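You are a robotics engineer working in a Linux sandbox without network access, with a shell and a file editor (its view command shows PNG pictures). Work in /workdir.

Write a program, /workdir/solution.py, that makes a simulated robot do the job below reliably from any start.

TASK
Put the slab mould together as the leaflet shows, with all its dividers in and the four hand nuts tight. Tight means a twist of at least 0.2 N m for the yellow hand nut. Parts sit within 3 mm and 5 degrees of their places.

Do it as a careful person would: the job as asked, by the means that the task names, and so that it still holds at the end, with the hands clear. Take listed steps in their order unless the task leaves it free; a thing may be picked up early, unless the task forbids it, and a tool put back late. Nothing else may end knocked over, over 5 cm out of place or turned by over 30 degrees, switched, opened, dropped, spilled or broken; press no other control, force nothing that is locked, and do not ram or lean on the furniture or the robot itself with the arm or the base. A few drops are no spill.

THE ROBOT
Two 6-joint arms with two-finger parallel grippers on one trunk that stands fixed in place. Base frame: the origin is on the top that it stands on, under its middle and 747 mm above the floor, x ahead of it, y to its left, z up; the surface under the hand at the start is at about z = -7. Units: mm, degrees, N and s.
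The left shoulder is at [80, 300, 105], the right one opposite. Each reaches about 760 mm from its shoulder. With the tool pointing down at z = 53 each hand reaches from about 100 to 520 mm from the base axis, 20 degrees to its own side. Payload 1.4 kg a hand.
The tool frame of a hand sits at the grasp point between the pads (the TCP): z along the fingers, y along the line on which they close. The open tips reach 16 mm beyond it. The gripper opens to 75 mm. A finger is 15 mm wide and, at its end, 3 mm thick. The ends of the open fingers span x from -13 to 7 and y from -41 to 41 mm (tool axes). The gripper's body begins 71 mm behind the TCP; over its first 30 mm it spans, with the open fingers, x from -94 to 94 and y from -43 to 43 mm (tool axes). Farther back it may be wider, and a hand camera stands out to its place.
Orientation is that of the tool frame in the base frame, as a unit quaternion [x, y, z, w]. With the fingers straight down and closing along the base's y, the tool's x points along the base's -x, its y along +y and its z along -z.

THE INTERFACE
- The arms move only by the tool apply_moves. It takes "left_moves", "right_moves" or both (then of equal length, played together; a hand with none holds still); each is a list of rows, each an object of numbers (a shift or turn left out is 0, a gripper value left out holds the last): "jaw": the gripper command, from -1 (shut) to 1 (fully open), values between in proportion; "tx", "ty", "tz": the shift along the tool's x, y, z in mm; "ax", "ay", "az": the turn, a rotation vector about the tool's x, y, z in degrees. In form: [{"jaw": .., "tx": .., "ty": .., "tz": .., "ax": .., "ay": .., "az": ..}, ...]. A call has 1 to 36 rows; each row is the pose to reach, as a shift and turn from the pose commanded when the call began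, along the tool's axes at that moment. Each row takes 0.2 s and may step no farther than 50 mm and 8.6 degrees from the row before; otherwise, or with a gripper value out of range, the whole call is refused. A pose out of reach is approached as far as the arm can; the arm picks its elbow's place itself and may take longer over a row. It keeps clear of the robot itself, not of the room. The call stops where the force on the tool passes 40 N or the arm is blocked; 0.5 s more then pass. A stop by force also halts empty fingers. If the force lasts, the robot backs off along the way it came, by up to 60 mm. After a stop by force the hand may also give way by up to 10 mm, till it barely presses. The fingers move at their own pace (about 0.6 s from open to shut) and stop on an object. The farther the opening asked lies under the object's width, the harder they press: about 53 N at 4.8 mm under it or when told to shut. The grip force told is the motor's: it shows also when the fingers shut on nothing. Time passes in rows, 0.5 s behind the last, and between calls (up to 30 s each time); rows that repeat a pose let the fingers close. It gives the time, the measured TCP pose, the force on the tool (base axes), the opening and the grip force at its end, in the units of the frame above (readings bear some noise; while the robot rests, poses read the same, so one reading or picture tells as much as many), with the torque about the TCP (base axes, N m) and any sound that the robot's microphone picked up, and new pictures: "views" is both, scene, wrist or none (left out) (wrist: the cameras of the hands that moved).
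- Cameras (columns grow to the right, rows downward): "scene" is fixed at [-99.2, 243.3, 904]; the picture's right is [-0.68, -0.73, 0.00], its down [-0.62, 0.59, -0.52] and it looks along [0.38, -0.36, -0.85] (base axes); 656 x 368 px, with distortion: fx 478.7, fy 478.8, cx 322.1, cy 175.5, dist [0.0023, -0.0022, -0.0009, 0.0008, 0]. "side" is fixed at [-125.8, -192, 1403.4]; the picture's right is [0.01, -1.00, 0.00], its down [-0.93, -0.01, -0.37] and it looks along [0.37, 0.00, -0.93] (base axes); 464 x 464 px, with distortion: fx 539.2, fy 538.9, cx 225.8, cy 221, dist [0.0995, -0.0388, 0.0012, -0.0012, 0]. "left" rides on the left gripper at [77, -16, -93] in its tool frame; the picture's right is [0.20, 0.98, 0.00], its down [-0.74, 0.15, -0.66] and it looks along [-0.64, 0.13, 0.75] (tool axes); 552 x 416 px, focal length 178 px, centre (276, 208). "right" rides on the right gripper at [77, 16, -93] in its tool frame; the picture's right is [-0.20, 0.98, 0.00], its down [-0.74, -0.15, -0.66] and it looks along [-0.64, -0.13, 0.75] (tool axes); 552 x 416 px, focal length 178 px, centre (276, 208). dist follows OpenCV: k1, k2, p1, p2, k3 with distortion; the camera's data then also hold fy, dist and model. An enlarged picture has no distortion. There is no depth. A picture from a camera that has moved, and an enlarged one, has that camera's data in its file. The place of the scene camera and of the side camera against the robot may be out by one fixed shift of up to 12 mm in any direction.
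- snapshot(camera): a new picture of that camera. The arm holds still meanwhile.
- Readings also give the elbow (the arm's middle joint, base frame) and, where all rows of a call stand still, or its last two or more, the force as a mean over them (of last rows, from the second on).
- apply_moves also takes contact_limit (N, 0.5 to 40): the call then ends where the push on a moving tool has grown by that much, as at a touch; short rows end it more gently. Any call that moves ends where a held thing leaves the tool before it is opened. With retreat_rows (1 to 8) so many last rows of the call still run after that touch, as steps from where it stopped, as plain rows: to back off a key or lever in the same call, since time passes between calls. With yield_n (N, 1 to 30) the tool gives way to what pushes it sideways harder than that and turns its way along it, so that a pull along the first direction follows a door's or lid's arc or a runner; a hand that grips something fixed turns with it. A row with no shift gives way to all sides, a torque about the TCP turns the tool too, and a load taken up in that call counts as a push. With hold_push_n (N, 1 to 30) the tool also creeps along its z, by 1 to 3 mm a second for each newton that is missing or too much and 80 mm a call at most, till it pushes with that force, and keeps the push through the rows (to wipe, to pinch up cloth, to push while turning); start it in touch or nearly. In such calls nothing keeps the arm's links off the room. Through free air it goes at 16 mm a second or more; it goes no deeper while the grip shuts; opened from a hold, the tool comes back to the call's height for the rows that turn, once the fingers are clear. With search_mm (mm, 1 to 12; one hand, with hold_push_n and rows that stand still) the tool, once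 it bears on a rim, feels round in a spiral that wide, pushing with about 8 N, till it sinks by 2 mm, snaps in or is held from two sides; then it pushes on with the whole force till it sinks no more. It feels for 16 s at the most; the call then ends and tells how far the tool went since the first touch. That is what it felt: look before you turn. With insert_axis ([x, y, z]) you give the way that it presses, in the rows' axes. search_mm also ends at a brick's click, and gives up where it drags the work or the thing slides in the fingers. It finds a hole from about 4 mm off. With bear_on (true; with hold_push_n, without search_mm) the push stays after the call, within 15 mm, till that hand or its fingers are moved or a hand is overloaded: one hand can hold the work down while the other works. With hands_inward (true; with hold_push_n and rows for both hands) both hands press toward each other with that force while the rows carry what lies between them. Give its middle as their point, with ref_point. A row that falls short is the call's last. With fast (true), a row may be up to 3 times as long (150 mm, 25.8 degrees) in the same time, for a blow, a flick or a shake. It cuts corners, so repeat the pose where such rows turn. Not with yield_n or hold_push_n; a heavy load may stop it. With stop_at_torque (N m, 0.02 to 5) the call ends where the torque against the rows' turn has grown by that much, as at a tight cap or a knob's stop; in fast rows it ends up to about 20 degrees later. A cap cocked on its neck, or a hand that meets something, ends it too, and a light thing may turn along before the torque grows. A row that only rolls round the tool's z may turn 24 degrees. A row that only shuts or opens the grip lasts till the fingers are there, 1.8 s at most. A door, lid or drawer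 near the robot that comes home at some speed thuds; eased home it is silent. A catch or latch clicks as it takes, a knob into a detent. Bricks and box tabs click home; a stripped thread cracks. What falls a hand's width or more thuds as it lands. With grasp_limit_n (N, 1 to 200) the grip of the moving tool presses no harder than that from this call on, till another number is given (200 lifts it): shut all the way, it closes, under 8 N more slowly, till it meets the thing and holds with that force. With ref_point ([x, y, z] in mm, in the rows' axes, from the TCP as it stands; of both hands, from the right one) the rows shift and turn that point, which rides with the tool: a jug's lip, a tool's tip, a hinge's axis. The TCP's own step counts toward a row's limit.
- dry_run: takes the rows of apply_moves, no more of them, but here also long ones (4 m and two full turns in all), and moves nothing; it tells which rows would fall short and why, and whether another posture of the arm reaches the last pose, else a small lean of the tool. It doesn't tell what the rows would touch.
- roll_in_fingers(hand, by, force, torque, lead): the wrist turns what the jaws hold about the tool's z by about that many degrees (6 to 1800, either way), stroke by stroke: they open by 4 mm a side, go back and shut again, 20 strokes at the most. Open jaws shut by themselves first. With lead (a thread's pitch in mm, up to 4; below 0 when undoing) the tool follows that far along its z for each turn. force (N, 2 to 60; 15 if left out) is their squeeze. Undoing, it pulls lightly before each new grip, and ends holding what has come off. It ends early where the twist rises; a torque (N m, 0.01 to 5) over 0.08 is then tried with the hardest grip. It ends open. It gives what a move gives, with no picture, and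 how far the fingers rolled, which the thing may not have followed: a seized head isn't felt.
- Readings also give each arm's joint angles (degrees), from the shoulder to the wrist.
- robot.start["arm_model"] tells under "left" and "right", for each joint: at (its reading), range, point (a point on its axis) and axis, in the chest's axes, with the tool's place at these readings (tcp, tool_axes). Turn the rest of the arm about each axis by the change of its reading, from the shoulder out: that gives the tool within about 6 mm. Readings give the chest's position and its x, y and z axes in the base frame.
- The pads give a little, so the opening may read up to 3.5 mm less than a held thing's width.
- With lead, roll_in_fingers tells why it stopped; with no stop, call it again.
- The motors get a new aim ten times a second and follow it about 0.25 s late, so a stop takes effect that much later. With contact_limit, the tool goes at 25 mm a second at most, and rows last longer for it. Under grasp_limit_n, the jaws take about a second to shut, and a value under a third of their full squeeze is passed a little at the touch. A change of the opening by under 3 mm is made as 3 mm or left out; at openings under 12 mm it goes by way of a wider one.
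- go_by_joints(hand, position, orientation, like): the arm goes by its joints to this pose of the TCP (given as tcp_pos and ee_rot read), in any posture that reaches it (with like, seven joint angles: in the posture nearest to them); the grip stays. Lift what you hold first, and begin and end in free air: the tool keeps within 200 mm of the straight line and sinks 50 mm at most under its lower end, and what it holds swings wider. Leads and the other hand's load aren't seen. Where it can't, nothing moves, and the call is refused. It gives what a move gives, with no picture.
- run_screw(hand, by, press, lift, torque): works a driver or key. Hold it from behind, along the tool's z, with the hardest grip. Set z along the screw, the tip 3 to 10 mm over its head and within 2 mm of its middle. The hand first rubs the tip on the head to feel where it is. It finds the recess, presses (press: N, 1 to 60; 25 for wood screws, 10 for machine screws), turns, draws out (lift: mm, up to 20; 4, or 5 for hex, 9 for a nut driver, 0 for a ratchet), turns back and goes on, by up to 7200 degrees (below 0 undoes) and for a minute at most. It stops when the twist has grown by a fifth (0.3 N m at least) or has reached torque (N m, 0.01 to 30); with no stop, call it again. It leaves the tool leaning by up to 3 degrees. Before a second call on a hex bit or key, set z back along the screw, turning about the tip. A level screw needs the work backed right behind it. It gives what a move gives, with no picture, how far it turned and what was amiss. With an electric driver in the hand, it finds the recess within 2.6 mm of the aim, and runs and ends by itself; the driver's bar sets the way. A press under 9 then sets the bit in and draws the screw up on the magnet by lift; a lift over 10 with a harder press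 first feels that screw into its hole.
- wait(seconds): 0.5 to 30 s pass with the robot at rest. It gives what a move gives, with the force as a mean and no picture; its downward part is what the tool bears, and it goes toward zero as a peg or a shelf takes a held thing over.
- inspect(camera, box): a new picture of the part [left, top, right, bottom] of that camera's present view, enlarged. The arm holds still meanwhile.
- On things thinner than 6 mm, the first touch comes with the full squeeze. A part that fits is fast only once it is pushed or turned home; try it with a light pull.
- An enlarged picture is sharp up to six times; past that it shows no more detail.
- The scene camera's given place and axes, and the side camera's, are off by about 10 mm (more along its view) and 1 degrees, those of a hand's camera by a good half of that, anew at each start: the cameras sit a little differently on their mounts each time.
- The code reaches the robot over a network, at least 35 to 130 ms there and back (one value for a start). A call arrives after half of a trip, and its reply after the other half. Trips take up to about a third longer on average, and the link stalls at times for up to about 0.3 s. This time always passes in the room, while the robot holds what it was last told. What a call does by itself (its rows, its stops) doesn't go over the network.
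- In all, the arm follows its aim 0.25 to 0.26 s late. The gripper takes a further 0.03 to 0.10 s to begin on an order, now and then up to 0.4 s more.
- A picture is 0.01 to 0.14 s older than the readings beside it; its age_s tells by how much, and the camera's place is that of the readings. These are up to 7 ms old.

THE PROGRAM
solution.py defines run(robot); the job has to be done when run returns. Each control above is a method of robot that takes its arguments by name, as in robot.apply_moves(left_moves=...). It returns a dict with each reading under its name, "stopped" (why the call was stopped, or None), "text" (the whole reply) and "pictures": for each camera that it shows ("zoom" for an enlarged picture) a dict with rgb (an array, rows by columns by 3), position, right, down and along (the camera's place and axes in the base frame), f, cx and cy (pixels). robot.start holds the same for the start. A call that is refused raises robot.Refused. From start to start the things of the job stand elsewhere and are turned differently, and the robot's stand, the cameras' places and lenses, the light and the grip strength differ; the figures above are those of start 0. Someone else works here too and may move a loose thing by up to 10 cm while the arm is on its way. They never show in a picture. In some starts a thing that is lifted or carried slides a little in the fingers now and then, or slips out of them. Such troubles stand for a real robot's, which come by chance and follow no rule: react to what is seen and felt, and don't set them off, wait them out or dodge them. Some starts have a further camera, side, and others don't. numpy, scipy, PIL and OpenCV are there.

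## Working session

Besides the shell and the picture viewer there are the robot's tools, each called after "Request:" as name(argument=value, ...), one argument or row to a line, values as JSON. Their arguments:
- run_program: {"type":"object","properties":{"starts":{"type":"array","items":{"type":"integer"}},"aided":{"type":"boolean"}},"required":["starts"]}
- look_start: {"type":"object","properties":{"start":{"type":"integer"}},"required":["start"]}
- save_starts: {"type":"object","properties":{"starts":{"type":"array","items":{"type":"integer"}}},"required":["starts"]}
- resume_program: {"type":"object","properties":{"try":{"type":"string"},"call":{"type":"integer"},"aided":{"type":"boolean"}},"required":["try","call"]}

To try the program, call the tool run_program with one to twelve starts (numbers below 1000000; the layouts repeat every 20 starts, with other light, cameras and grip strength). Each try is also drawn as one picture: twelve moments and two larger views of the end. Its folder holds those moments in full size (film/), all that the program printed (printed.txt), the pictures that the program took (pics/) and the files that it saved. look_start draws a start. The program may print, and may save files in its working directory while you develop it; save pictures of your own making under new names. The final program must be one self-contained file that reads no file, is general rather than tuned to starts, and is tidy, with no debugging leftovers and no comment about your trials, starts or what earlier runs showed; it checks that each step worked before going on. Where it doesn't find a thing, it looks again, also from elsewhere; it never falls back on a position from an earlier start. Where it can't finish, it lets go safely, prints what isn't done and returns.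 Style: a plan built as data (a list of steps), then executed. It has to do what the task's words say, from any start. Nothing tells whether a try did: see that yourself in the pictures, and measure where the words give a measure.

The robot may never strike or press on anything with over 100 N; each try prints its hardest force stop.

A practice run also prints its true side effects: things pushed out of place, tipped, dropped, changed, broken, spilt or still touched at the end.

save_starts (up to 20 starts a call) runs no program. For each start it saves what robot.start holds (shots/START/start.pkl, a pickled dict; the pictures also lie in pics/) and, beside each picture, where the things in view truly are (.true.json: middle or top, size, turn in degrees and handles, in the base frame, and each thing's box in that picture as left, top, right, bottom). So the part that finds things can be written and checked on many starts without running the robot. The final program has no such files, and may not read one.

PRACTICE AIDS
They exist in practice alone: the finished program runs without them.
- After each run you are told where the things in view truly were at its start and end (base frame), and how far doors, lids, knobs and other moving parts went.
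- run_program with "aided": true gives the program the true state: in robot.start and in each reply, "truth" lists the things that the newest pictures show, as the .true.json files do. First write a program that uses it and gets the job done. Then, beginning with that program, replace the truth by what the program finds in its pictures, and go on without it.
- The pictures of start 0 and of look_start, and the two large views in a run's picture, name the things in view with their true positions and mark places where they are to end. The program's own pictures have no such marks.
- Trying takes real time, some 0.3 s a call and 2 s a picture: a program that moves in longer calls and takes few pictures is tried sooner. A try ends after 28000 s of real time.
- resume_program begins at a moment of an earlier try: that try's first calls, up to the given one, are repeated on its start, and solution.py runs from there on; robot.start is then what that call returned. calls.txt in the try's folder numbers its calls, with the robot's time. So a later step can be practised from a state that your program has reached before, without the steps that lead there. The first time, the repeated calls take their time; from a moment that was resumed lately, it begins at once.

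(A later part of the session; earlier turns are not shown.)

```bash
cd /workdir && cat src/i_handle.py src/i_pass.py src/k_run.py
```

```text
# ---------------------------------------------------------------- picking up and putting in

def close_up(shape):
    return FINGERTIPS if shape.is_nut else AHEAD


def sight(bench, arm, shape, guess, doubt, fitter=fit_pose):
    """Sees a part and the mould in the same pictures, so that the arm's errors drop out.

    Gives the mould's pose and the part's fit. The guess is a function of the mould's pose.
    """
    part = Body(shape, guess(bench.plate))
    views = arm.look(close_up(shape))
    hidden = screened(views, [part, Body(STUD_SET, bench.plate)])
    mould = fit_pose(hidden, bench.mould(), bench.plate, resting_cov(views[0], bench.plate, 1.5, 0.4))
    note("mould", hidden, bench.mould(), mould, untwist(inv(bench.plate) @ mould.pose))
    if mould.support < 0.45:
        raise Trouble("the mould is not where it was")
    views = screened(views + bench.onlookers(arm, mould.pose, [part]),
                     [Body(b.shape, mould.pose @ b.pose) for b in bench.mould()])
    fit = fitter(views, [Body(shape, HERE)], guess(mould.pose), doubt, search=len(views))
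    note("sight", views, [Body(shape, HERE)], fit, untwist(inv(guess(mould.pose)) @ fit.pose))
    bench.plate = standing(between(bench.plate, mould.pose, 0.2), 0)
    return mould.pose, fit


class Hold:
    """A part in a hand."""

    def __init__(self, bench, arm, part, grasp, in_tool):
        self.bench, self.arm, self.part, self.grasp = bench, arm, part, grasp
        self.in_tool = self.clamped(in_tool)
        self.plate = bench.plate

    def clamped(self, in_tool):
        """The nearest pose in which the part lies flat between the pads."""
        free = pose(tool_pose((0, 0, 0), yaw_of(self.grasp @ turn(z=90)) - 90)[:3, :3])
        off = untwist(inv(free) @ self.grasp @ in_tool @ free) * (1, 0, 1, 0, 1, 0)
        return inv(self.grasp) @ free @ twist(off) @ inv(free)

    def pose(self):
        return self.arm.tool() @ self.in_tool

    def tool_for(self, T, rise=0.0):
        return T @ shift(z=rise) @ inv(self.in_tool)

    def gripped(self):
        width = 2 * self.part.shape.high[1]
        return max(width - 4.5, 0.6) < self.arm.opening() < width + 3.5

    def check_grip(self):
        if not self.gripped():
            raise Slipped(f"the {self.part.kind.name} is not between the fingers")

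    def travel(self, posture):
        self.bench.travel(self.arm, posture, apply(self.in_tool, hull_points(self.part.shape)), self.part)
        self.check_grip()

    def sight(self, fitter=fit_pose):
        """Sees anew how the part sits in the fingers and where the mould is."""
        self.check_grip()
        tool, guess = self.arm.tool(), self.clamped(self.in_tool)
        doubt = carried(inv(guess) @ shift(z=7), spread(3, 0.5, 3, 0.3, 4, 0.3))
        self.plate, fit = sight(self.bench, self.arm, self.part.shape, lambda _: tool @ guess, doubt, fitter)
        note("held", fit.support, untwist(self.grasp @ inv(tool) @ fit.pose))
        if fit.support < 0.45:
            raise Trouble(f"the {self.part.kind.name} can't be made out in the fingers")
        self.in_tool = inv(tool) @ fit.pose

    def ends(self, seat):
        return end_offsets(self.part.shape, inv(self.plate @ seat) @ self.pose())


def see_part(bench, arm, part):
    """Where a standing part appears from the hand's present place; its distance follows from its level."""
    views = screened(arm.look(close_up(part.shape)), bench.bodies(part))
    for mm, degrees in ((3, 1.5), (9, 15 if part.shape.is_nut else 4)):
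        fit = fit_lengthwise(views, [Body(part.shape, HERE)], part.pose, resting_cov(views[0], part.pose, mm, degrees))
        note("part", views, [Body(part.shape, HERE)], fit, untwist(inv(part.pose) @ fit.pose))
        if fit.support > 0.7 if part.shape.is_nut else fit.support > 0.55 and norm((fit.pose - part.pose)[:3, 3]) < 14:
            break
    else:
        raise Trouble(f"the {part.kind.name} is not where it was")
    top = fit.pose @ shift(z=part.shape.high[2])
    ray = top[:3, 3] - views[0].pose[:3, 3]
    top[:3, 3] += 0.7 * (part.pose[2, 3] - fit.pose[2, 3]) * ray / ray[2]
    level = standing(part.pose, part.pose[2, 3])
    return standing(top, top[2, 3]) @ inv(level) @ part.pose @ shift(z=-part.shape.high[2])


def close_on(bench, arm, part, where, grasp):
    """Brings the open hand from over a part down to its grasp. Gives the hold that shutting it will make."""
    goal = where @ shift(z=-2.5 * (part.shape.high[2] < 6)) @ grasp
    arm.slide(where @ shift(z=3) @ grasp)
    if arm.settle(goal, 1.2, 2) > 4 and arm.settle(goal, 3, 3) > 5:
        raise Trouble(f"something keeps the fingers from the {part.kind.name}")
    return Hold(bench, arm, part, grasp, inv(arm.tool()) @ where)


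def pick(bench, part, hop):
    """Takes a part up. Gives the hold, or None if, seen from close by, the part is out of this grasp's reach."""
    arm, skew = hop.arm, inv(part.pose) @ hop.start
    hover = hover_rise(part.kind) @ skew @ hop.grasp
    bench.tried.append(hop.start @ hop.grasp)
    arm.jaw = open_for(part.kind)
    bench.travel(arm, arm.joints_for(part.pose @ hover))
    for _ in range(3):
        seen = see_part(bench, arm, part)
        moved = norm((seen - part.pose)[:2, 3])
        part.pose = pose(seen[:3, :3], (*seen[:2, 3], part.pose[2, 3]))
        if leeway(arm.joints_for(seen @ np.array([hover, skew @ hop.grasp]))).min() < -0.5:
            return None
        arm.slide(seen @ hover)
        if moved < 6:
            break
    bench.hold = hold = close_on(bench, arm, part, seen @ skew, hop.grasp)
    bench.last_gripped = part.kind.name
    arm.grip(0)
    note("gripped", arm.opening(), untwist(hop.grasp @ hold.in_tool))
    hold.check_grip()
    lift(hold)
    return hold


def lift(hold):
    rise = hold.bench.relief(hold.part).clearing(hold.part.shape, hold.pose())
    hold.arm.slide(rise @ hold.arm.tool(), mm=10)
    hold.check_grip()


def carry(hold, goal):
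    """Brings the held part over its goal, clear of what stands round it."""
    part = hold.part
    posture = hold.arm.joints_for(hold.bench.relief(part).clearing(part.shape, goal) @ hold.tool_for(goal))
    if slack(posture) < -3:
        raise Trouble(f"the {part.kind.name} sits in the fingers so that it can't reach its goal")
    hold.travel(np.clip(posture, JOINT_LOW, JOINT_HIGH))


def release(hold):
    arm, kind = hold.arm, hold.part.kind
    here = arm.relax()
    arm.grip(open_for(kind) - 4)
    hold.bench.hold = None
    arm.slide(hover_rise(kind) @ here)


def shake(way, degrees):
    return way + np.outer((-1.0) ** np.arange(len(way)), DITHER[0]) * degrees / DITHER[0, 0]


def feel_in(hold, goal, top, bottom, sway):
    """Lowers the held part from one height over its goal to another, swaying so that its ends find their way in."""
    share = np.linspace(0, 1, 30)
    fade = sway * np.minimum(1, 5 * np.minimum(share + 0.1, 1 - share))
    x, y, yaw = fade * np.sin(2 * np.pi * np.outer((3, 7, 5), share))
    yaw *= np.degrees(0.7 / hold.part.shape.high[0])
    places = hinge(2, yaw, np.c_[x, y, top + (bottom - top) * share])
    way = hold.arm.line(*hold.tool_for(goal @ places))
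    hold.arm.follow([*shake(way, 0.3), way[-1]])


def enter(hold, seat, sway, bias):
    """Lines the held part up over its seat and starts it in. Tells whether both its ends went in."""
    arm, mouth = hold.arm, hold.part.kind.entry - seat[2, 3]
    arm.settle(hold.tool_for(hold.plate @ seat, mouth + 5), 0.8, 2)
    hold.sight()
    note("lined up", hold.ends(seat).ravel())
    feel_in(hold, hold.plate @ seat @ shift(*bias), mouth + 2, mouth - 8, sway)
    hold.sight()
    note("at mouth", (hold.ends(seat) - (0, 0, mouth)).ravel(), arm.read("wrist_force"))
    return hold.ends(seat)[:, 2].max() < mouth - 3.5


def shows_seated(bench, arm, shape, seat, least_support):
    doubt = spread(1, 1, 1, 3, 3, 5) if shape.is_nut else spread(0.5, 0.5, 0.5, 0.5, 0.2, 0.3)
    plate, fit = sight(bench, arm, shape, lambda mould: mould @ seat, doubt)
    note("left", end_offsets(shape, inv(plate @ seat) @ fit.pose).ravel())
    return fit.support > least_support and is_seated(shape, inv(plate @ seat) @ fit.pose)


def push_home(hold, seat):
    """Lowers the part, shaking it gently, till it goes no deeper. Tells whether it is seated."""
    arm = hold.arm
    before, height = np.inf, hold.ends(seat)[:, 2].mean()
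    while height < before - 1.5:
        way = arm.line(hold.tool_for(hold.plate @ seat, max(height - 12, -5)), mm=1.2)
        arm.follow([*shake(np.r_[way, [way[-1]] * 3], 0.35), way[-1]])
        hold.check_grip()
        before, height = height, hold.ends(seat)[:, 2].mean()
        note("down", hold.ends(seat).ravel(), arm.read("wrist_force"))
    felt_home = np.abs(hold.ends(seat)).max() < SEATED_WITHIN
    hold.sight()
    note("end", hold.ends(seat).ravel())
    return (np.abs(hold.ends(seat)).max() < SEATED_WITHIN + 0.4
            or felt_home and shows_seated(hold.bench, arm, hold.part.shape, seat, 0.65))


def insert(hold, seat):
    hold.sight(fit_lengthwise)
    for sway, answer in ((0.7, 0), (0.7, 0), (1.0, 0.6), (0.4, 0), (1.2, 0.4), (0.7, 0.8), (1.8, 0)):
        bias = -answer * np.clip(hold.ends(seat).mean(0)[:2], -2.5, 2.5)
        if enter(hold, seat, sway, bias) and (push_home(hold, seat) or push_home(hold, seat)):
            return
    raise Trouble(f"the {hold.part.kind.name} does not go into its seat")


def set_down(hold, goal):
    arm = hold.arm
    rise = RACK_TOP - RACK_FLOOR + 2 if goal[2, 3] == RACK_FLOOR else 8
    arm.settle(hold.tool_for(goal, rise), 1.0, 2)
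    feel_in(hold, goal, rise, -4, 0.1 * rise - 0.8)
    note("set down", untwist(inv(goal) @ hold.pose()))
    if hold.pose()[2, 3] < goal[2, 3] - 0.8:
        feel_in(hold, goal, -4, -12, 0)
        if hold.pose()[2, 3] < goal[2, 3] - 6:
            raise Trouble(f"nothing bears the {hold.part.kind.name} where it was to be put down")
    hold.part.pose = standing(hold.pose(), goal[2, 3])


def confirm_seated(bench, hop, part, seat):
    """Makes sure that a part that has been let go is in its seat, and counts it to the mould."""
    if not shows_seated(bench, hop.arm, part.shape, seat, 0.45):
        raise Trouble(f"the {part.kind.name} does not show in its seat")
    bench.loose.remove(part)
    bench.seated[part.kind.name, hop.seat] = Body(part.shape, seat)


# ---------------------------------------------------------------- passing a fallen part from hand to hand

FOREARM_BALLS = np.array([(-30, 0, z, 62) for z in (0, 80, 160, 240)])


def rolled(kind, roll):
    """What a kind becomes when it lies rolled about its length, and the frame of the part within its new one."""
    frame = turn(x=roll) @ turn(z=90 * kind.shape.is_nut)
    ends = apply(frame, corners(kind.shape))
    frame = shift(0, -ends[:, 1].mean(), -ends[:, 2].min()) @ frame
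    shape = kind.shape.moved(frame)
    holds = [x for x in (0, 30, -30, 60, -60, 90, -90) if abs(x) < shape.high[0] - 10]
    return kind._replace(shape=shape, holds=holds, tips=max(shape.high[2] - 20, 1.5)), frame


def arm_balls(arm, q):
    """The middles and radii of balls that stand for an arm in these postures, without its fingers."""
    frames = arm.root(arm.errors) @ np.array(link_frames(arm.side, q + arm.errors[6:12])[1:])
    groups = FOREARM_BALLS, WRIST_BALLS, HAND_BALLS[HAND_BALLS[:, 2] < 0]
    balls = np.concatenate([np.c_[apply(T, group[:, :3] * (1, arm.side, 1)), group[:, 3]]
                            for poses, group in zip(frames, groups) for T in poses])
    return balls[:, :3], balls[:, 3]


class Share:
    """One hand's share in passing a part. Its way leads from a posture well aside to near the part and onto it."""

    def __init__(self, arm, grasp, kind, frame=HERE):
        self.arm, self.grasp, self.kind, self.frame = arm, grasp, kind, frame
        self.tools = inv(frame) @ np.array([hover_rise(kind) @ shift(z=12) @ grasp, grasp])
        self.openings = round(2 * kind.shape.high[1]), round(open_for(kind))
        self.way = None

    def postures(self, places):
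        """For each place of the part, the postures near it and at it, and the room that these leave the joints."""
        q = self.arm.joints_for(places[:, None] @ self.tools)
        return q, np.fmin(leeway(q), reach_left(q) / 3).min(1)

    def fingers_meet(self, other):
        margin = -2.5 if self.kind.shape.is_nut else 8
        points = np.concatenate([hand_points(opening, self.arm.side) for opening in self.openings])
        points = apply(inv(other.tools[1]) @ self.tools[1], points)[:, None]
        boxes = np.concatenate([hand_boxes(opening, other.arm.side) for opening in other.openings])
        return ((points > boxes[..., 0] - margin) & (points < boxes[..., 1] + margin)).all(2).any()

    def way_is_clear(self, other, relief):
        """Whether it may come and go, both with the part and empty, past the other hand that holds the part."""
        arm, shape = self.arm, self.kind.shape
        way = np.array([self.way[0], *arm.steps(self.way[:2], 25, 8), self.way[2]])
        tools, load = arm.tool(way), apply(inv(self.grasp), hull_points(shape, 15))
        hand, borne = [np.array([apply(T, points) for T in tools])
                       for points in (hand_points(self.openings[1], arm.side), load)]
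        from_part = apply(self.grasp @ inv(tools[-1]), hand[:-1])
        (mine, my_radii), (theirs, their_radii) = arm_balls(arm, way), arm_balls(other.arm, other.way[2:])
        gaps = [leeway(way), room_to_robot(way, np.c_[load * (1, arm.side, 1), np.zeros(len(load))]),
                *(points[..., 2] - TABLE.at(relief.wide, points) - 20 for points in (hand, borne)),
                np.maximum(shape.low - from_part, from_part - shape.high).max(-1) - 14,
                norm(mine[:, None] - theirs, axis=2) - my_radii[:, None] - their_radii - 8]
        return all(gap.min() > 0 for gap in gaps)

    def leave(self, bench):
        """Goes back along its way; an empty hand goes on to its parking place."""
        arm = self.arm
        if bench.hold.arm is arm:
            return arm.swing(self.way[1], self.way[0])
        here = arm.relax()
        arm.grip(self.openings[1])
        if norm((here - arm.tool(self.way[2]))[:3, 3]) < 40:
            arm.slide(here @ inv(self.tools[1]) @ self.tools[0])
        if norm((here - arm.tool(PARKED))[:3, 3]) > 40:
            arm.swing(self.way[0], PARKED)


def givers_for(bench, part, relief):
    """The ways in which a hand can take a part as it lies, the best first."""
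    options = []
    for roll in (0, 90, 180, 270):
        kind, frame = rolled(part.kind, roll)
        lying = part.pose @ inv(frame)
        if lying[2, 2] > 0.55:
            mover = Mover(bench.arms, kind, relief, bench.tried)
            for index, cost in enumerate(mover.costs([lying])[0]):
                arm, grasp = mover.choice(index)
                if cost < np.inf and relief.admits(arm, lying @ grasp, open_for(kind)):
                    options.append((cost - 10 * lying[2, 2], Share(arm, grasp, kind, frame)))
    return [share for _, share in sorted(options, key=lambda option: option[0])]


def find_meeting(giver, taker, places, relief):
    """Gives both hands ways to one of these places of the part, if there are any. Tells whether there are."""
    rng = np.random.default_rng(0)
    (giving, room), (taking, other_room) = giver.postures(places), taker.postures(places)
    room = np.minimum(room, other_room)
    for best in np.argsort(-room)[:min(40, (room > 7).sum())]:
        for share, postures in ((giver, giving), (taker, taking)):
            heading, stoop, roll = rng.uniform((-25, -15, -30), (15, 20, 30))
            aside = (heading, stoop, 88 - stoop, 85, 90, np.clip(postures[best, 0, 5] + roll, -105, 105))
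            share.way = np.array([aside, *postures[best]])
        if giver.way_is_clear(taker, relief) and taker.way_is_clear(giver, relief):
            return True
    return False


def plan_pass(bench, part):
    """A hand that picks the part up as it lies, one that takes it over upright, and that one's hop onward."""
    kind, relief = part.kind, bench.relief(part)
    mover = Mover(bench.arms, kind, relief, bench.tried)
    goals, stops = bench.goals(kind, bench.free_seats(kind)), bench.stops(part, relief)
    onward = np.minimum(mover.costs([T for T, _ in goals]).min(0), np.tile(mover.grasp_costs, 2) + 2 * Mover.REGRASP)
    anywhere = np.tile(HERE, (30000, 1, 1))
    anywhere[:, :3, :3] = Rotation.random(len(anywhere), 0).as_matrix()
    anywhere[:, :3, 3] = np.random.default_rng(0).uniform((180, -120, 150), (380, 120, 320), (len(anywhere), 3))
    for giver in givers_for(bench, part, relief)[:16]:
        places = anywhere[giver.postures(anywhere)[1] > 7]
        for index in np.argsort(onward):
            taker = Share(*mover.choice(index), kind)
            if taker.arm is giver.arm or taker.fingers_meet(giver) or not find_meeting(giver, taker, places, relief):
                continue
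            start = taker.arm.tool(taker.way[0]) @ inv(taker.grasp)
            _, hops = mover.plan([standing(start, CRUISE - 15)], goals, stops, index)
            if hops:
                return giver, taker, hops[0]
    raise Trouble(f"no way was found to bring a {kind.name} to its seat")


def take_over(bench, given, giver, taker):
    """Looks at the part in the other hand, grasps it and has the other hand let go."""
    arm, part = taker.arm, Part(taker.kind, given.pose() @ giver.frame)
    for doubt in (spread(7, 7, 7, 3, 4, 4), spread(2, 2, 2, 1.5, 1.5, 1.5)):
        views = screened(arm.look(FINGERTIPS), giver.arm.bodies())
        fit = fit_pose(views, [Body(part.shape, HERE)], part.pose, doubt, len(views))
        note("offered", views, [Body(part.shape, HERE)], fit, untwist(inv(part.pose) @ fit.pose))
        if fit.support < 0.5 or fit.count < 40:
            raise Trouble(f"the {part.kind.name} can't be made out in the other hand")
        part.pose = fit.pose
        arm.slide(part.pose @ hover_rise(part.kind) @ taker.grasp)
    hold = close_on(bench, arm, part, part.pose, taker.grasp)
    arm.grip(0)
    note("taken", arm.opening(), giver.arm.opening(), arm.read("wrist_force"))
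    hold.check_grip()
    bench.hold = hold
    bench.loose[bench.loose.index(given.part)] = part
    return hold


def pass_over(bench, part, giver, taker):
    """Picks a part up with one hand and passes it to the other. Gives the hold, or None as picking up may."""
    lying = Part(giver.kind, part.pose @ inv(giver.frame))
    bench.loose[bench.loose.index(part)] = lying
    given = pick(bench, lying, Hop(giver.arm, giver.grasp, lying.pose, None, None))
    if given is None:
        raise Trouble(f"the {part.kind.name} lies out of reach")
    given.travel(giver.way[0])
    try:
        giver.arm.swing(*giver.way[1:])
        given.check_grip()
        taker.arm.jaw = open_for(part.kind)
        taker.arm.swing(*taker.way[:2])
        return take_over(bench, given, giver, taker)
    finally:
        for share in sorted((giver, taker), key=lambda share: share.arm is bench.hold.arm):
            share.leave(bench)


def fetch(bench, kind):
    """Brings a part over a free seat, regrasping it on the way if need be. Gives the hold and the last hop."""
    for _ in range(8):
        part, hops = bench.choose(kind)
        if hops:
            hop = hops[0]
            note("hop", kind.name, hop.arm.name, untwist(hop.grasp @ turn(y=180)), hop.seat, hop.goal[:3, 3])
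            hold = pick(bench, part, hop)
        else:
            giver, taker, hop = plan_pass(bench, part)
            note("hop", kind.name, "pass", giver.arm.name, untwist(giver.grasp @ turn(y=180)), untwist(hop.grasp @ turn(y=180)), giver.way[2], taker.way[2], hop.seat)
            hold = pass_over(bench, part, giver, taker)
        if hold is None:
            continue
        bench.tried.append(hop.goal @ hop.grasp)
        carry(hold, hop.goal)
        if hop.seat is not None:
            return hold, hop
        set_down(hold, hop.goal)
        release(hold)
    raise Trouble(f"the {kind.name} gets no nearer to its seat")


def fit_part(bench, kind):
    """Puts one more wall, divider or bar into its seat."""
    hold, hop = fetch(bench, kind)
    seat = inv(bench.plate) @ hop.goal
    insert(hold, seat)
    release(hold)
    confirm_seated(bench, hop, hold.part, seat)


# ---------------------------------------------------------------- the plan

Step = namedtuple("Step", "words action arguments")
TRIES = 5


def put_in(bench, kind, count):
    """Sees to it that so many parts of this kind are in."""
    if len(kind.seats) - len(bench.free_seats(kind)) < count:
        (start_nut if kind is HAND_NUT else fit_part)(bench, kind)


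def hands_clear(bench):
    for arm in bench.arms:
        bench.park(arm)


PLAN = [
    Step("find the base plate and learn the arms' errors", Bench.learn, ()),
    Step("find the parts", Bench.survey, ()),
    *(Step(f"put in {kind.name} {n + 1}", put_in, (kind, n + 1))
      for kind in KINDS.values() for n in range(len(kind.seats))),
    *(Step(f"tighten hand nut {n + 1}", tighten_nut, (n,)) for n in (0, 3, 1, 2)),
    *(Step(f"check that hand nut {n + 1} is still tight", tighten_nut, (n,)) for n in (2, 3, 0, 1)),
    Step("take the hands away", hands_clear, ()),
]


def put_back(hold):
    """Returns a held part to where it was taken from; failing that, lowers it onto what lies beneath."""
    try:
        lift(hold)
        carry(hold, hold.part.pose)
        set_down(hold, hold.part.pose)
    except Trouble:
        if hold.gripped():
            drop = np.arange(5, hold.pose()[2, 3] + 10, 5)
            hold.arm.send([shift(z=-z) @ hold.arm.aim for z in drop], contact_limit=6)
    release(hold)


def let_go(bench):
    """Leaves both hands empty and out of the way."""
    if bench.hold and bench.hold.gripped():
        with contextlib.suppress(Trouble):
            put_back(bench.hold)
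    bench.hold = None
    for arm in bench.arms:
        with contextlib.suppress(Trouble):
            arm.back_off(CRUISE + 30)
        with contextlib.suppress(Trouble):
            bench.park(arm)


def carry_out(bench, step):
    """Does a step; after a trouble it lets go, looks the table over again and tries anew."""
    bench.tried = []
    for attempt in range(TRIES):
        try:
            if attempt and bench.ground is not None:
                bench.survey(aside=7.0 * attempt - 17)
            step.action(bench, *step.arguments)
            dump(bench, step.words)
            return True
        except Trouble as trouble:
            print(f"{step.words}: {trouble}")
            note("! TROUBLE", bench.link.readings["time"], trouble)
            let_go(bench)
    return False


def run(robot):
    bench = Bench(robot)
    for done, step in enumerate(PLAN):
        if not carry_out(bench, step):
            print("Not done: " + "; ".join(left.words for left in PLAN[done:]) + ".")
            return
    print("The slab mould is together and its four hand nuts are tight.")
```

```bash
cd /workdir && cat src/j_nuts.py src/f_fallen.py; cat dev/u.py dev/rec.py dev/m2.py dev/m4.py
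```

```text
# ---------------------------------------------------------------- the hand nuts

HAND_NUT = KINDS["hand nut"]
RUNNING_GRIP, SNUG_TWIST, FINAL_TWIST = 15, 0.15, 0.38


def arc(first, last, step):
    return np.linspace(first, last, int(abs(last - first) / step) + 2)[1:]


def find_stud(hold, seat):
    """Lowers the held nut where its stud is seen, and then round that spot, till it sinks onto the stud."""
    arm, mouth = hold.arm, STUD_TOP - seat[2, 3]
    hold.sight()
    for radius, count in ((0, 1), (0, 1), (1.8, 6), (3.4, 12)):
        arm.settle(hold.tool_for(hold.plate @ seat, mouth + 4), 0.8, 2)
        hold.sight()
        note("lined up", hold.ends(seat).ravel())
        for angle in np.arange(count) * 360 / count:
            spot = hold.plate @ seat @ shift(*radius * rot((0, 0, angle))[:, 0])
            if radius:
                arm.settle(hold.tool_for(spot, mouth + 4), 0.8, 1)
            feel_in(hold, spot, mouth + 2, THREAD_START - 3, 0.5)
            note("at mouth", (hold.ends(seat) - (0, 0, mouth)).ravel(), arm.read("wrist_force"))
            if hold.ends(seat)[0, 2] > mouth - 1:
                continue
            hold.sight()
            note("seen at mouth", (hold.ends(seat) - (0, 0, mouth)).ravel())
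            x, y, z = hold.ends(seat)[0]
            if np.hypot(x, y) < 5 and z < THREAD_START + 1.3:
                hold.plate = hold.plate @ seat @ shift(0.5 * x, 0.5 * y) @ inv(seat)
                return z
    raise Trouble("the hand nut does not go onto its stud")


def start_nut(bench, kind):
    """Puts one more nut on its stud and gives it a first turn."""
    hold, hop = fetch(bench, kind)
    arm, seat = hop.arm, inv(bench.plate) @ hop.goal
    z = find_stud(hold, seat)
    places = hold.plate @ seat @ hinge(2, arc(0, -230, 7))
    reach = leeway(arm.joints_for(np.array([hold.tool_for(places, rise) for rise in (0, 26)]))).min(0)
    places = places[:max(1, np.argmin(np.r_[reach > 1, False]))]
    bench.hold = None  # from its first turn on, the nut belongs to the mould and must not be lifted again
    arm.send(forward(arm.side, arm.joints_for(hold.tool_for(places, z - 3.5)) + arm.trim))
    turned = turn(z=yaw_of(inv(hold.plate @ seat) @ hold.pose()))
    note("! turned", len(places) * 7, z, (inv(places[-1]) @ hold.pose())[:3, 3], arm.twist_on(places[-1]))
    release(hold)
    confirm_seated(bench, hop, hold.part, seat @ turned @ shift(z=THREAD_START))


class Spanner:
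    """A hand that turns a nut on its stud, stroke by stroke. Turns are counted about the seat's z axis."""

    def __init__(self, bench, index):
        self.bench, self.seat = bench, HAND_NUT.seats[index]
        self.place = bench.plate @ self.seat
        self.nut = inv(self.seat) @ bench.seated.pop((HAND_NUT.name, index)).pose
        self.arm, self.grasp, self.first, self.last = self.best_stroke()
        bench.tried.append(self.tool_at(self.first))

    def best_stroke(self):
        yaws = np.arange(0, 360, 5)
        places = np.array([self.place @ hinge(2, yaws, (0, 0, z)) for z in (0, 30)])
        options = []
        for arm, (grasp, cost) in itertools.product(self.bench.arms, grasps_of(HAND_NUT._replace(period=360))):
            q = arm.joints_for(places @ grasp)
            free = np.fmin(leeway(q), reach_left(q) / 4).min(0)
            for span in (180, 120, 60):
                least = ndimage.minimum_filter1d(free, span // 5 + 5, mode="wrap")
                middle = yaws[least.argmax()]
                if least.max() > 1:
                    first, last = middle + span / 2, middle - span / 2
                    dislike = dislike_of(self.place @ turn(z=first) @ grasp, self.bench.tried)
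                    options.append((cost + dislike + 6 / least.max() + 900 / span, arm, grasp, first, last))
        relief = self.bench.relief()
        for _, arm, grasp, first, last in sorted(options, key=lambda option: option[0]):
            if all(relief.admits(arm, self.place @ turn(z=yaw) @ grasp, open_for(HAND_NUT))
                   for yaw in arc(first + 20, last, 10)):
                return arm, grasp, first, last
        raise Trouble("no hand can turn a nut on this stud")

    def tool_at(self, yaw, rise=0.0):
        return self.place @ hinge(2, yaw, (0, 0, self.nut[2, 3] / 2 + rise)) @ self.grasp

    def turned(self):
        middle = (self.first + self.last) / 2
        return middle + wrap(yaw_of(inv(self.place) @ self.arm.tool() @ inv(self.grasp)) - middle)

    def look(self):
        plate, fit = sight(self.bench, self.arm, NUT, lambda mould: mould @ self.seat @ self.nut,
                           spread(0.4, 0.4, 2.5, 1, 1, 12))
        if fit.support < 0.5:
            raise Trouble("the hand nut is not on its stud")
        self.place = plate @ self.seat
        off = inv(self.place) @ fit.pose
        self.nut = shift(z=max(off[2, 3], 0)) @ turn(z=yaw_of(off))
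        note("nut", fit.support, off[:3, 3], off[:2, 2] * 57)

    def turn_to(self, yaw, step, rise=0.0, rest=0, **options):
        yaws = np.r_[arc(self.turned(), yaw, step), [yaw] * rest]
        stop = self.arm.send(forward(self.arm.side, self.arm.joints_for(self.tool_at(yaws, rise))), **options)
        if stop and "torque" not in stop:
            raise Trouble(stop)
        return stop

    def take(self, force):
        """Swings the open hand back and shuts it between the nut's lobes."""
        self.turn_to(self.first + 10 - (self.first + 10 - yaw_of(self.nut)) % 60, 18, fast=True)
        if not 21 < self.arm.grip(0, force) < 29:
            raise Slipped("the hand nut is not between the fingers")

    def let_go(self):
        self.nut = shift(z=self.nut[2, 3]) @ turn(z=self.turned())
        self.arm.relax()
        self.arm.grip(open_for(HAND_NUT))

    def run_down(self):
        """One light stroke. Tells whether the nut began to bear."""
        self.take(RUNNING_GRIP)
        push = 2.5 * (self.nut[2, 3] > THREAD_START - 1.5)
        snug = self.turn_to(self.last, 7, -push, stop_at_torque=SNUG_TWIST)
        note("stroke", self.turned() - self.first, self.arm.twist_on(self.place), self.arm.opening())
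        self.let_go()
        return bool(snug)

    def draw_up(self):
        """One slow stroke with the full grip, which ends once the nut is tight. Gives the last twist."""
        self.take(200)
        twists = [0.0]
        for yaw in arc(self.turned(), self.last, 4):
            self.arm.follow(self.arm.joints_for(self.tool_at([yaw] * 3)))
            twists.append(self.arm.twist_on(self.place))
            if min(twists[-2:]) > FINAL_TWIST or twists[-1] > 1.25 * FINAL_TWIST:
                break
        note("! draw", np.array(twists[1:]), self.turned() - yaw)
        self.let_go()
        return twists[-1]

    def close_in(self):
        self.look()
        yaw = self.turned()
        self.arm.slide(self.tool_at(yaw, 27), self.tool_at(yaw))

    def tighten(self):
        arm = self.arm
        arm.jaw = open_for(HAND_NUT)
        self.bench.travel(arm, arm.joints_for(self.tool_at(self.first, 27)))
        self.close_in()
        snug, slips = self.nut[2, 3] < 1.5, 0
        for stroke in range(1, 4500 // int(self.first - self.last)):
            try:
                if snug:
                    twist_now = self.draw_up()
                    if twist_now > FINAL_TWIST:
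                        break
                    snug = twist_now > SNUG_TWIST
                else:
                    snug = self.run_down()
            except Slipped:
                note("! slipped")
                slips += 1
                if slips > 2:
                    raise
                arm.slide(shift(z=27) @ arm.relax())
                arm.grip(open_for(HAND_NUT))
                self.close_in()
            if snug or stroke % 4 == 0:
                self.look()
        else:
            raise Trouble("the hand nut does not get tight")
        arm.slide(self.tool_at(self.turned(), 27))
        self.look()
        note("! tight", self.nut[2, 3], stroke)
        if self.nut[2, 3] > SEATED_WITHIN:
            raise Trouble("the hand nut is stuck above the clamp bar")


def tighten_nut(bench, index):
    spanner = Spanner(bench, index)
    note("hop tighten nut", spanner.arm.name, untwist(spanner.grasp @ turn(y=180)), spanner.first - spanner.last)
    try:
        spanner.tighten()
    finally:
        bench.seated[HAND_NUT.name, index] = Body(NUT, spanner.seat @ spanner.nut)


# ---------------------------------------------------------------- finding parts that have fallen

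ROOM = Grid(3.0)
LAYERS = np.arange(0, 126, ROOM.cell)


def painted(view, material):
    """The pixels that show this material."""
    mask = coloured(view.rgb, material)
    if material == "white":
        return mask & (view.rgb[..., 1] > 1.4 * table_brightness(*laid_flat(view, 0)[1:]))
    return mask | coloured(view.rgb, "glaring yellow") if material == "yellow" else mask


def voxels_of(points):
    return np.moveaxis((points - (*ROOM.low, 0)) / ROOM.cell, -1, 0)


def stray_colour(views, material, allowed, others):
    """For each voxel over the table, from -1 to 1, how well the views agree that an unknown thing of this material is there."""
    alike = [Body(Shape(None, b.shape.boxes + (-3, 3)), b.pose) for b in others if b.shape.material == material]
    votes, verdicts = np.zeros((*ROOM.shape, len(LAYERS)), np.uint8), []
    for view in views:
        verdict = np.where(painted(view, material), 0.4, -1).astype(np.float32)
        pixels = np.argwhere((verdict > 0) & (clear_of_hand(view) > 0))[:, ::-1]
        eye, ground = view.pose[:3, 3], view.on_level(pixels, 0)
        stray = TABLE.at(allowed, ground) & (norm(ground - eye, axis=1) < 3 * eye[2])
        stray[stray] = unhidden(eye, ground[stray], alike)
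        verdict[pixels[stray, 1], pixels[stray, 0]] = 1
        verdicts.append(verdict)
        for z in LAYERS:
            index = np.round(voxels_of(view.on_level(pixels[stray], z))).astype(int)
            votes[tuple(np.clip(index.T, 0, np.subtract(votes.shape, 1)).T)] += 1
    near = ndimage.maximum_filter(votes >= 3, 3)
    points = np.argwhere(near) * ROOM.cell + (*ROOM.low, 0)
    total, seen = np.zeros((2, len(points)))
    for view, verdict in zip(views, verdicts):
        eye, pixels = view.pose[:3, 3], np.round(view.project(points)).astype(int)
        shown = view.shows(pixels) & (norm(points - eye, axis=1) < 3 * (eye[2] - points[:, 2]))
        shown[shown] = unhidden(eye, points[shown], [*view.screens, *others])
        total[shown] += verdict[pixels[shown, 1], pixels[shown, 0]]
        seen += shown
    agreement = np.full(votes.shape, -1, np.float32)
    agreement[near] = total / (seen + 1)
    return agreement


def lay_into(agreement, points, guess):
    """Moves some points from a guessed pose to where they lie best within the voxels that are agreed on."""
    rng = np.random.default_rng(0)
    best, doubt = guess, spread(np.ptp(points[:, 0]) / 12, 6, 6, 15, 4, 4)
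    for _ in range(12):
        twists = rng.multivariate_normal(np.zeros(6), doubt, 300)
        turned = points @ Rotation.from_rotvec(twists[:, 3:], degrees=True).as_matrix().swapaxes(1, 2)
        index = voxels_of(apply(best, turned + twists[:, None, :3]))
        scores = ndimage.map_coordinates(agreement, index, order=1, mode="grid-constant", cval=-1).mean(1)
        good = twists[np.argsort(-scores)[:30]]
        best, doubt = best @ twist(good.mean(0)), 0.4 * doubt + 0.6 * np.cov(good.T)
    return scores.max(), best


def blobs_in(agreement):
    """The middles and main axes of the largest blobs of voxels that are agreed on."""
    worth = np.maximum(agreement - 0.55, 0)
    labels = ndimage.label(ndimage.maximum_filter(worth > 0, 3))[0] * (worth > 0)
    sizes = np.bincount(labels.ravel(), worth.ravel())
    for label in np.argsort(-sizes)[:3]:
        if sizes[label] > 2:
            points = np.argwhere(labels == label) * ROOM.cell + (*ROOM.low, 0)
            axes = np.linalg.svd(points - points.mean(0), full_matrices=False)[2].T
            yield pose(axes * np.linalg.det(axes), points.mean(0))


def fit_singly(views, part):
    """Fits a part to each of the views, which may each be a little out of place."""
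    return [fit_pose([view], [Body(part.shape, HERE)], part.pose, carried(inv(part.pose) @ view.pose, view.cov), 0)
            for view in views]


def support_in(views, part):
    return joint_support(fit_singly(views, part))


def shows_boss(views, part):
    """Whether a nut that seems to stand upright has its boss on top: its upper face is then not plain."""
    ring = (hinge(2, np.arange(0, 360, 15)) @ np.array([(r, 0, 13, 1) for r in np.arange(5.5, 9.6, 0.5)]).T)[:, :3]
    shades = []
    for view, fit in zip(views, fit_singly(views, part)):
        points = apply(fit.pose, ring.swapaxes(1, 2))
        grey = view.colours(view.project(points)) @ GREY
        shades += list((np.ptp(grey, axis=1) / grey.max())[unhidden(view.pose[:3, 3], points[:, 4], view.screens)])
    return len(shades) > 0 and np.median(shades) > 0.08


def laid_level(shape, T):
    """A pose made exactly flat on the table, a rack or the plate, if it nearly is."""
    flat = standing(T, 0) @ turn(x=90 * round(np.degrees(np.arctan2(T[2, 1], T[2, 2])) / 90))
    flat = shift(z=-apply(flat, corners(shape))[:, 2].min()) @ flat
    for level in (0, RACK_FLOOR, PLATE_TOP):
        if np.abs(apply(T, corners(shape)) - apply(flat, corners(shape)) - (0, 0, level)).max() < 3.2:
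            return shift(z=level) @ flat
    return T


def fit_anyhow(views, kind, guess):
    """Fits a part to the views near a guessed pose, from which it may be rolled by any angle."""
    body = Body(kind.shape, shift(z=-kind.shape.high[2] / 2))
    middle = guess @ inv(body.pose)

    def best_of(poses, count):
        fits = [fit_pose(views, [body], T, spread(4, 3, 3, 7, 1.5, 1.5), len(views)) for T in poses]
        return sorted(fits, key=lambda fit: -fit.support)[:count]

    if kind.shape.is_nut:
        poses = [shift(*middle[:3, 3]) @ turn(z=yaw) for yaw in (0, 20, 40)]
    else:
        poses = [middle @ turn(x=roll) for roll in range(0, 180, 30)]
    fits = best_of([shift(z=-z) @ T for z in (0, kind.shape.high[2] / 4 + 2) for T in poses], 2)
    changes = (HERE, shift(9), shift(-9), turn(x=20), turn(x=-20))
    fits = best_of([fit.pose @ change for fit in fits for change in changes], 2)
    T = fits[0].pose
    if not kind.shape.is_nut:
        T = best_of([fit.pose @ turn(x=roll) for fit in fits for roll in (0, 180)], 1)[0].pose
    elif shows_boss(views[:3], Part(kind, T @ body.pose)):
        T = T @ shift(z=2) @ turn(x=180)
    if T[2, 2] < 0 and kind.shape in (LONG_WALL, SHORT_WALL, CLAMP_BAR):
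        T = T @ turn(y=180)
    return Part(kind, laid_level(kind.shape, T @ body.pose))


def look_twice(views, part):
    """A part that seemed to stand in order, or else the same part in the pose to which it has fallen."""
    views = best_views(views, part, 6)
    fallen = fit_anyhow(views, part.kind, shift(z=8) @ part.pose)
    note("! twice", part.kind.name, support_in(views, part), support_in(views, fallen), untwist(inv(part.pose) @ fallen.pose))
    overturned = part.shape.is_nut and fallen.pose[2, 2] < 0
    return fallen if overturned or support_in(views, fallen) > support_in(views, part) + 0.08 else part


def find_fallen(views, kind, allowed, others):
    """A part of this kind that lies anyhow, on the table or on other things, if one shows."""
    agreement = stray_colour(views[::2], kind.shape.material, allowed, others)
    centred = shift(z=-kind.shape.high[2] / 2)
    points = apply(centred, kind.shape.samples[::len(kind.shape.samples) // 100, 0])
    guesses = [lay_into(agreement, points, blob @ turn(x=roll))
               for blob in blobs_in(agreement) for roll in range(0, 180, 45)]
    if not guesses:
        return []
    guess = max(guesses, key=lambda pair: pair[0])[1] @ centred
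    views = best_views(screened(views, others), Part(kind, guess), 6)
    part = fit_anyhow(views, kind, guess)
    note("! fallen", kind.name, support_in(views, part), part.pose[:3, 3], part.pose[2, :3])
    return [part] if support_in(views, part) > 0.5 else []
import sys,glob,pickle,json,time
for _f in sorted(glob.glob('/workdir/src/[a-y]_*.py')): exec(compile(open(_f).read(),_f,'exec'))
np.set_printoptions(suppress=True,linewidth=170,precision=2)
def load(path):
    d=json.load(open(path+'.json'));d['rgb']=cv2.imread(path+'.png')[:,:,::-1].copy();return View(d)
def mont(ims,c,out='/workdir/tmp/a.png'):
    h=max(i.shape[0] for i in ims);w=max(i.shape[1] for i in ims);o=[]
    for i in ims:
        a=np.zeros((h,w,3),np.uint8);a[:i.shape[0],:i.shape[1]]=i;o.append(a)
    while len(o)%c:o.append(o[0]*0)
    cv2.imwrite(out,np.vstack([np.hstack(o[i:i+c]) for i in range(0,len(o),c)]))
def img(v,k=1,gamma=1): return np.clip(cv2.resize((v.rgb[:,:,::-1]/255)**gamma*255,None,fx=k,fy=k,interpolation=cv2.INTER_CUBIC),0,255).astype(np.uint8)
def dots(im,px,col=(0,255,0),k=1,r=10):
    for p in px:
        if np.abs(p).max()<5000:cv2.circle(im,tuple(np.round(((p+.5)*k-.5)*16).astype(int).tolist()),r,col,-1,cv2.LINE_AA,4)
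    return im
def draw(v,bodies,X,im=None,k=1,txt=None):
    if im is None: im=img(v,k)
    e=Edges(v,bodies,X)
    if len(e.points):
        pl,st=e.candidates(3,2);ok=np.abs(pl).min(1)<.8
        dots(im,e.pixels[ok],(0,255,0),k);dots(im,e.pixels[~ok],(0,0,255),k)
    if txt:cv2.putText(im,txt,(3,14),0,.5,(0,255,255),1)
    return im
def rect(v,X,z,x0,x1,y0,y1,k,axes=(0,1,2)):
    A,B=np.meshgrid(np.arange(x0,x1,1/k),np.arange(y1,y0,-1/k));P=np.zeros(A.shape+(3,));P[...,axes[0]]=A;P[...,axes[1]]=B;P[...,axes[2]]=z
    px=v.project(apply(X,P));return (v.colours(px)[:,:,::-1]*v.shows(px,0)[...,None]).astype(np.uint8).copy()
def bundle(groups,make,g,free,rounds=3,pri=None):
    """groups: list of [views,X]; make(g)->Shape with the same cut topology."""
    g=np.array(g,float)
    for it in range(rounds):
        sh=make(g);B=[Body(sh,np.eye(4))];H=np.eye(len(free))*1e-2;b=np.zeros(len(free));dc=[];sup=[]
        for j in free:
            e=g.copy();e[j]+=.01;dc.append([(c2-c)/.01 for c,c2 in zip(cuts(sh),cuts(make(e)))])
        for G in groups:
            f=fit_pose(G[0],B,G[1],spread(2,2,2,1,1,1),search=False);G[1]=f.pose;sup.append(f.support);A=[];r=[];w=[]
            for v in G[0]:
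                e=Edges(v,B,G[1])
                if not len(e.points):continue
                m,J=e.offsets(G[1]);gap,wt=nearest_steps(*e.candidates(4,3),m,1.5 if it<rounds-2 else .8)
                Jg=np.stack([(J[:,:3]*np.stack([np.interp(e.points[:,a],cuts(sh)[a],d[a]) for a in range(3)],1)).sum(1) for d in dc],1)
                A.append(np.c_[J,Jg]);r.append(gap);w.append(wt)
            if not A:continue
            A,r,w=map(np.concatenate,(A,r,w));M=A.T@(A*w[:,None]);y=A.T@(w*r);K=M[6:,:6]@inv(M[:6,:6]+np.eye(6)*1e-2)
            H+=M[6:,6:]-K@M[:6,6:];b+=y[6:]-K@y[:6]
        g[free]+=np.linalg.solve(H,b);print(g,round(np.mean(sup),3))
    print('sd',np.sqrt(np.diag(inv(H))));return g
def cuts(sh): return [np.unique(sh.boxes[:,a].round(6)) for a in range(3)]
def pv(l): return View(list(l['pics'].values())[0])
def grid(im,x0,y1,k,st=5):
    for a in range(-1000,1000,st):
        X=int(round((a-x0)*k));Y=int(round((y1-a)*k))
        if 0<=X<im.shape[1]:im[::5,X]=(255,0,0);cv2.putText(im,str(a),(X,10),0,.35,(0,255,0))
        if 0<=Y<im.shape[0]:im[Y,::5]=(255,0,0);cv2.putText(im,str(a),(0,Y),0,.35,(0,255,0))
    return im
class Replay:
    """Plays a recorded run back, call by call."""
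    class Refused(Exception):pass
    def __init__(s,run):
        s.dir=glob.glob(f'/workdir/runs/{run}*')[0];s.start,s.log=pickle.load(open(s.dir+'/log.pkl','rb'));s.i=0
        fs=sorted(glob.glob(s.dir+'/pics/*.png'),key=lambda f:int(f.split('/')[-1].split('_')[0]))
        idx=[i for i,l in enumerate(s.log) if l[2].get('pictures')];s.files=dict(zip(idx,fs[-len(idx):]))
    def get(s,i):
        r=dict(s.log[i][2])
        if i in s.files:r['pictures']={c:dict(p,rgb=cv2.imread(s.files[i])[:,:,::-1].copy()) for c,p in r['pictures'].items()}
        return r
    def __getattr__(s,name):
        def f(**k):
            assert s.log[s.i][0]==name,(s.i,s.log[s.i][0],name);s.i+=1;return s.get(s.i-1)
        return f
def offline_arm(name,d):
    a=Arm.__new__(Arm);a.name=name;a.side=SIDES[name];a.given_mount=d['mount'];a.errors=d['errors'];a.errors_cov=d['cov'];a.sightings=[(s,shift(z=3)@c,w) for s,c,w in d['sightings']];a.tips=list(d['tips']);a.jaw=75.;a.calibrate();return a
def survey(run):
    R=Replay(run);S=pickle.load(open(R.dir+'/survey.pkl','rb'));arms={n:offline_arm(n,S[n]) for n in SIDES};V=[]
    for n,a in arms.items():
        for i,st,op in S[n]['V']:
            v=View(list(R.get(i)['pictures'].values())[0]);v.state,v.opening,v.arm=st,op,a;a.place_view(v);V.append(v)
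    for a in arms.values():
        a.cast=colour_cast([v for v in V[::2] if v.arm is a],S['plate'])
        for v in V:
            if v.arm is a:v.rgb/=a.cast
    return R,S,arms,V
import gzip
def state(run,n):
    d=pickle.load(gzip.open(f'/workdir/runs/{run}/state_{n}.gz'));b=Bench.__new__(Bench);b.arms=[]
    for x in d['arms']:a=Arm.__new__(Arm);a.__dict__.update(x);b.arms.append(a)
    for a in b.arms:a.calibrate()
    b.plate=d['plate'];b.seated={k:Body(KINDS[k[0]].shape,v) for k,v in d['seated'].items()};b.loose=[Part(KINDS[n],p) for n,p in d['loose']]
    b.rack_slots=d['rack_slots'];b.ground=d['ground'].astype(np.float32);b.bare=d['bare'];b.camera_shifts=d.get('camera_shifts',{});b.hold=None;b.tried=[];b.last_gripped=None;return b
def views_of(R,b,i0,i1):
    class L:readings=dict(R.start)
    V=[]
    for a in b.arms:a.link=L
    for i in range(i1):
        if i>=i0 and R.log[i][0] in('snapshot','inspect') and R.log[i][1]['camera'] in SIDES:
            a=b.arms[R.log[i][1]['camera']=='right'];v=View(list(R.get(i)['pictures'].values())[0]);v.state,v.opening,v.call=a.state(),a.opening(),i;v.rgb/=a.cast;a.place_view(v);V.append(v)
        elif R.log[i][0] not in('snapshot','inspect'):L.readings.update(R.log[i][2])
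    return V
def states(run):return sorted(int(x.split('_')[-1][:-3]) for x in glob.glob(f'/workdir/runs/{run}/state_*.gz'))
def state_at(run,n):return state(run,max(x for x in states(run) if x<=n))
def note(*a):print('   ',*[np.round(x,2) if isinstance(x,(float,np.ndarray)) else (f'sup {x.support:.2f} n {x.count}' if isinstance(x,Fit) else '' if isinstance(x,list) else x) for x in a])
def calls(run,i0,i1):
    R=Replay(run)
    for i in range(i0,min(i1,len(R.log))):
        n,k,r=R.log[i]
        if n in('snapshot','inspect'):continue
        for s in SIDES:
            if s+'_moves' in k:print(i+1,s[0],len(k[s+'_moves']),r.get('time'),r.get(s+'_tcp_pos'),r.get(s+'_joint angles'),r.get(s+'_grip_width'),r.get(s+'_wrist_force'),r.get('stopped') or r.get('refused') or '')
def topim(b,V,z=13):
    top=top_view(V,z);im=np.clip(top[...,::-1]*90,0,255).astype(np.uint8).copy()
    im[(cv2.morphologyEx((b.ground>0).astype(np.uint8),cv2.MORPH_GRADIENT,np.ones((2,2)))>0)]=(255,0,0)
    for p in b.loose:
        c=apply(p.pose,corners(p.shape,3));cv2.polylines(im,[cv2.convexHull(((c[:,1::-1]-TABLE.low[::-1])/2).astype(np.int32))],True,(0,255,0))
    return im[::-1,::-1].copy()
def survey_at(run,n=None):
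    n=n or states(run)[0];b=state_at(run,n);return b,views_of(Replay(run),b,n-100,n)[-40:]
def aims_of(run):
    R=Replay(run);rd=lambda r,s:pose(Rotation.from_quat(r[s+'_ee_rot']).as_matrix(),r[s+'_tcp_pos']);A={s:rd(R.start,s) for s in SIDES}
    for i,(n,k,r) in enumerate(R.log):
        for s in SIDES:
            if s+'_moves' in k and 'refused' not in r:
                W=np.array([A[s]@twist([row[a] for a in ('tx','ty','tz','ax','ay','az')]) for row in k[s+'_moves']])
                A[s]=rd(r,s) if r['stopped'] or 'out of reach' in r['text'] else W[-1]
                yield i+1,s,backward(SIDES[s],W),np.delete(r[s+'_joint angles'],2),r

# ======== DEV ONLY ========
import pickle as _pk, time as _time, traceback as _tb
np.set_printoptions(suppress=True,precision=2,linewidth=170)
class Rec:
    def __init__(s,robot):
        s.robot=robot;s.start=robot.start;s.Refused=robot.Refused;s.log=[];s.t0=_time.time()
        s.first=s.strip(robot.start)
    def strip(s,r):
        o=dict(r)
        if r.get('pictures'):o['pictures']={c:{k:v for k,v in p.items() if k!='rgb'} for c,p in r['pictures'].items()}
        return o
    def __getattr__(s,name):
        def f(**k):
            try:r=getattr(s.robot,name)(**k)
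            except s.robot.Refused as e:
                s.log.append((name,k,{'refused':str(e)}));print('#',len(s.log),'REFUSED',e);raise
            s.log.append((name,k,s.strip(r)))
            if name not in('snapshot','inspect'):
                ex=[l for l in r['text'].split('\n') if not l.startswith(('left_','right_','chest','time','truth','head')) and 'joints allow' not in l]
                if ex:note('#',r.get('time'),ex)
            return r
        return f
    def save(s):
        _pk.dump((s.first,s.log),open('log.pkl','wb'));_pk.dump(FITS,open('fits.pkl','wb'));print('real s',round(_time.time()-s.t0),'cpu',round(_time.process_time()),'calls',len(s.log))
def run(robot):
    global REC
    REC=Rec(robot)
    try: dev_main(REC)
    except Exception: print(_tb.format_exc()[-330:]);LOGF.write('0 trace '+_tb.format_exc().replace('\n',' | ')+'\n');LOGF.flush()
    finally: REC.save()
_View_init=View.__init__
def _vi(s,p):_View_init(s,p);s.call=len(REC.log)-1
View.__init__=_vi
def _shape(sh):
    for k in ('PLATE','STUD_SET','LONG_WALL','SHORT_WALL','LONG_DIVIDER','SHORT_DIVIDER','CLAMP_BAR','NUT'):
        if globals()[k] is sh:return k
    return sh.boxes
def note(*a):
    o=[];imgs=B=None
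    for x in a:
        if isinstance(x,Fit):o.append(f'sup {x.support:.2f} n {x.count}'+(f' sd {np.sqrt(np.diag(x.cov))}' if not a[0].startswith('mould') else ''));FITS.append((len(REC.log),a[0],x.pose,imgs,B))
        elif isinstance(x,list) and x and isinstance(x[0],View):imgs=[(v.call,v.pose,[(_shape(s.shape),s.pose) for s in v.screens]) for v in x]
        elif isinstance(x,list) and x and isinstance(x[0],Body):B=[(_shape(s.shape),s.pose) for s in x]
        else:o.append(str(np.round(x,2)) if isinstance(x,(float,np.ndarray)) else str(x))
    LOGF.write(' '.join([str(len(REC.log)),*o]).replace('\n','')+'\n');LOGF.flush()
LOGF=open('notes.txt','w')
FITS=[]
def dump(b,tag):
    if b.ground is None:return
    d=dict(camera_shifts=b.camera_shifts,fixed=b.link.fixed_cameras,plate=b.plate,seated={k:v.pose for k,v in b.seated.items()},loose=[(p.kind.name,p.pose) for p in b.loose],rack_slots=b.rack_slots,ground=b.ground.astype(np.float16),bare=b.bare,
      arms=[{k:v for k,v in a.__dict__.items() if k!='link'} for a in b.arms])
    import gzip;_pk.dump(d,gzip.open(f'state_{len(REC.log)}.gz','wb'));_pk.dump(FITS,open('fits.pkl','wb'));note('=== STATE',tag,b.link.readings['time'])
def restore(robot,path):
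    import gzip;d=_pk.load(gzip.open(path));b=Bench.__new__(Bench);b.link=Link.__new__(Link);b.link.robot=robot;b.link.readings=dict(robot.start);b.link.fixed_cameras=d.get('fixed',['scene']);b.arms=[]
    b.link.act('wait',seconds=.5)
    for x in d['arms']:a=Arm.__new__(Arm);a.__dict__.update(x);a.link=b.link;a.cast=x['cast'] if 'cast' in x else np.median(x['greys'],0);b.arms.append(a)
    b.plate=d['plate'];b.seated={k:Body(KINDS[k[0]].shape,v) for k,v in d['seated'].items()};b.loose=[Part(KINDS[n],p) for n,p in d['loose']]
    b.rack_slots=d['rack_slots'];b.ground=d['ground'].astype(np.float32);b.bare=d['bare'];b.tried=[];b.camera_shifts=d.get('camera_shifts',{});b.hold=None;b.last_gripped=None;return b
def dev_main(robot):
    if 'STATE' not in globals():return real_run(robot)
    b=restore(robot,STATE)
    for step in PLAN[2+len(b.seated):]:
        if not carry_out(b,step):break
RNG=None
def drop_on_way(hold,goal,share=None):
    """Carries the part a random share of its way and opens the fingers there."""
    arm=hold.arm;real=arm.follow
    def cut_short(postures,**k):
        n=max(2,int(len(postures)*(share or RNG.uniform(.12,.92))));real(postures[:n]);arm.jaw=arm.opening()+12
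        try:real(postures[n:n+2])
        except Trouble:pass
        note('! dropped',hold.part.kind.name,hold.pose()[:3,3]);raise Slipped('dropped on purpose')
    arm.follow=cut_short
    try:real_carry(hold,goal)
    finally:del arm.follow
real_carry=carry
def seed(robot):
    global RNG
    RNG=np.random.default_rng(int(abs(sum(robot.start['left_tcp_pos'])*10+robot.start['right_tcp_pos'][0]*1000)))
def dev_main(robot):
    seed(robot);b=Bench(robot);k=RNG.choice([0,1,2,3,4,4,4,4])
    for step in PLAN[:2+k]:
        if not carry_out(b,step):return
    names=['long wall' if k<2 else 'short wall']*int(k<4)+['long divider','short divider','clamp bar','hand nut','hand nut']
    for name in names:
        try:
            part,(hop,*_)=b.choose(KINDS[name]);hold=pick(b,part,hop);b.loose.remove(part);drop_on_way(hold,hop.goal)
        except Trouble as t:
            note('!',t);b.hold=None;let_go(b)
        if name in('long divider',):b.survey();dump(b,'first')
    b.survey();dump(b,'second')
```

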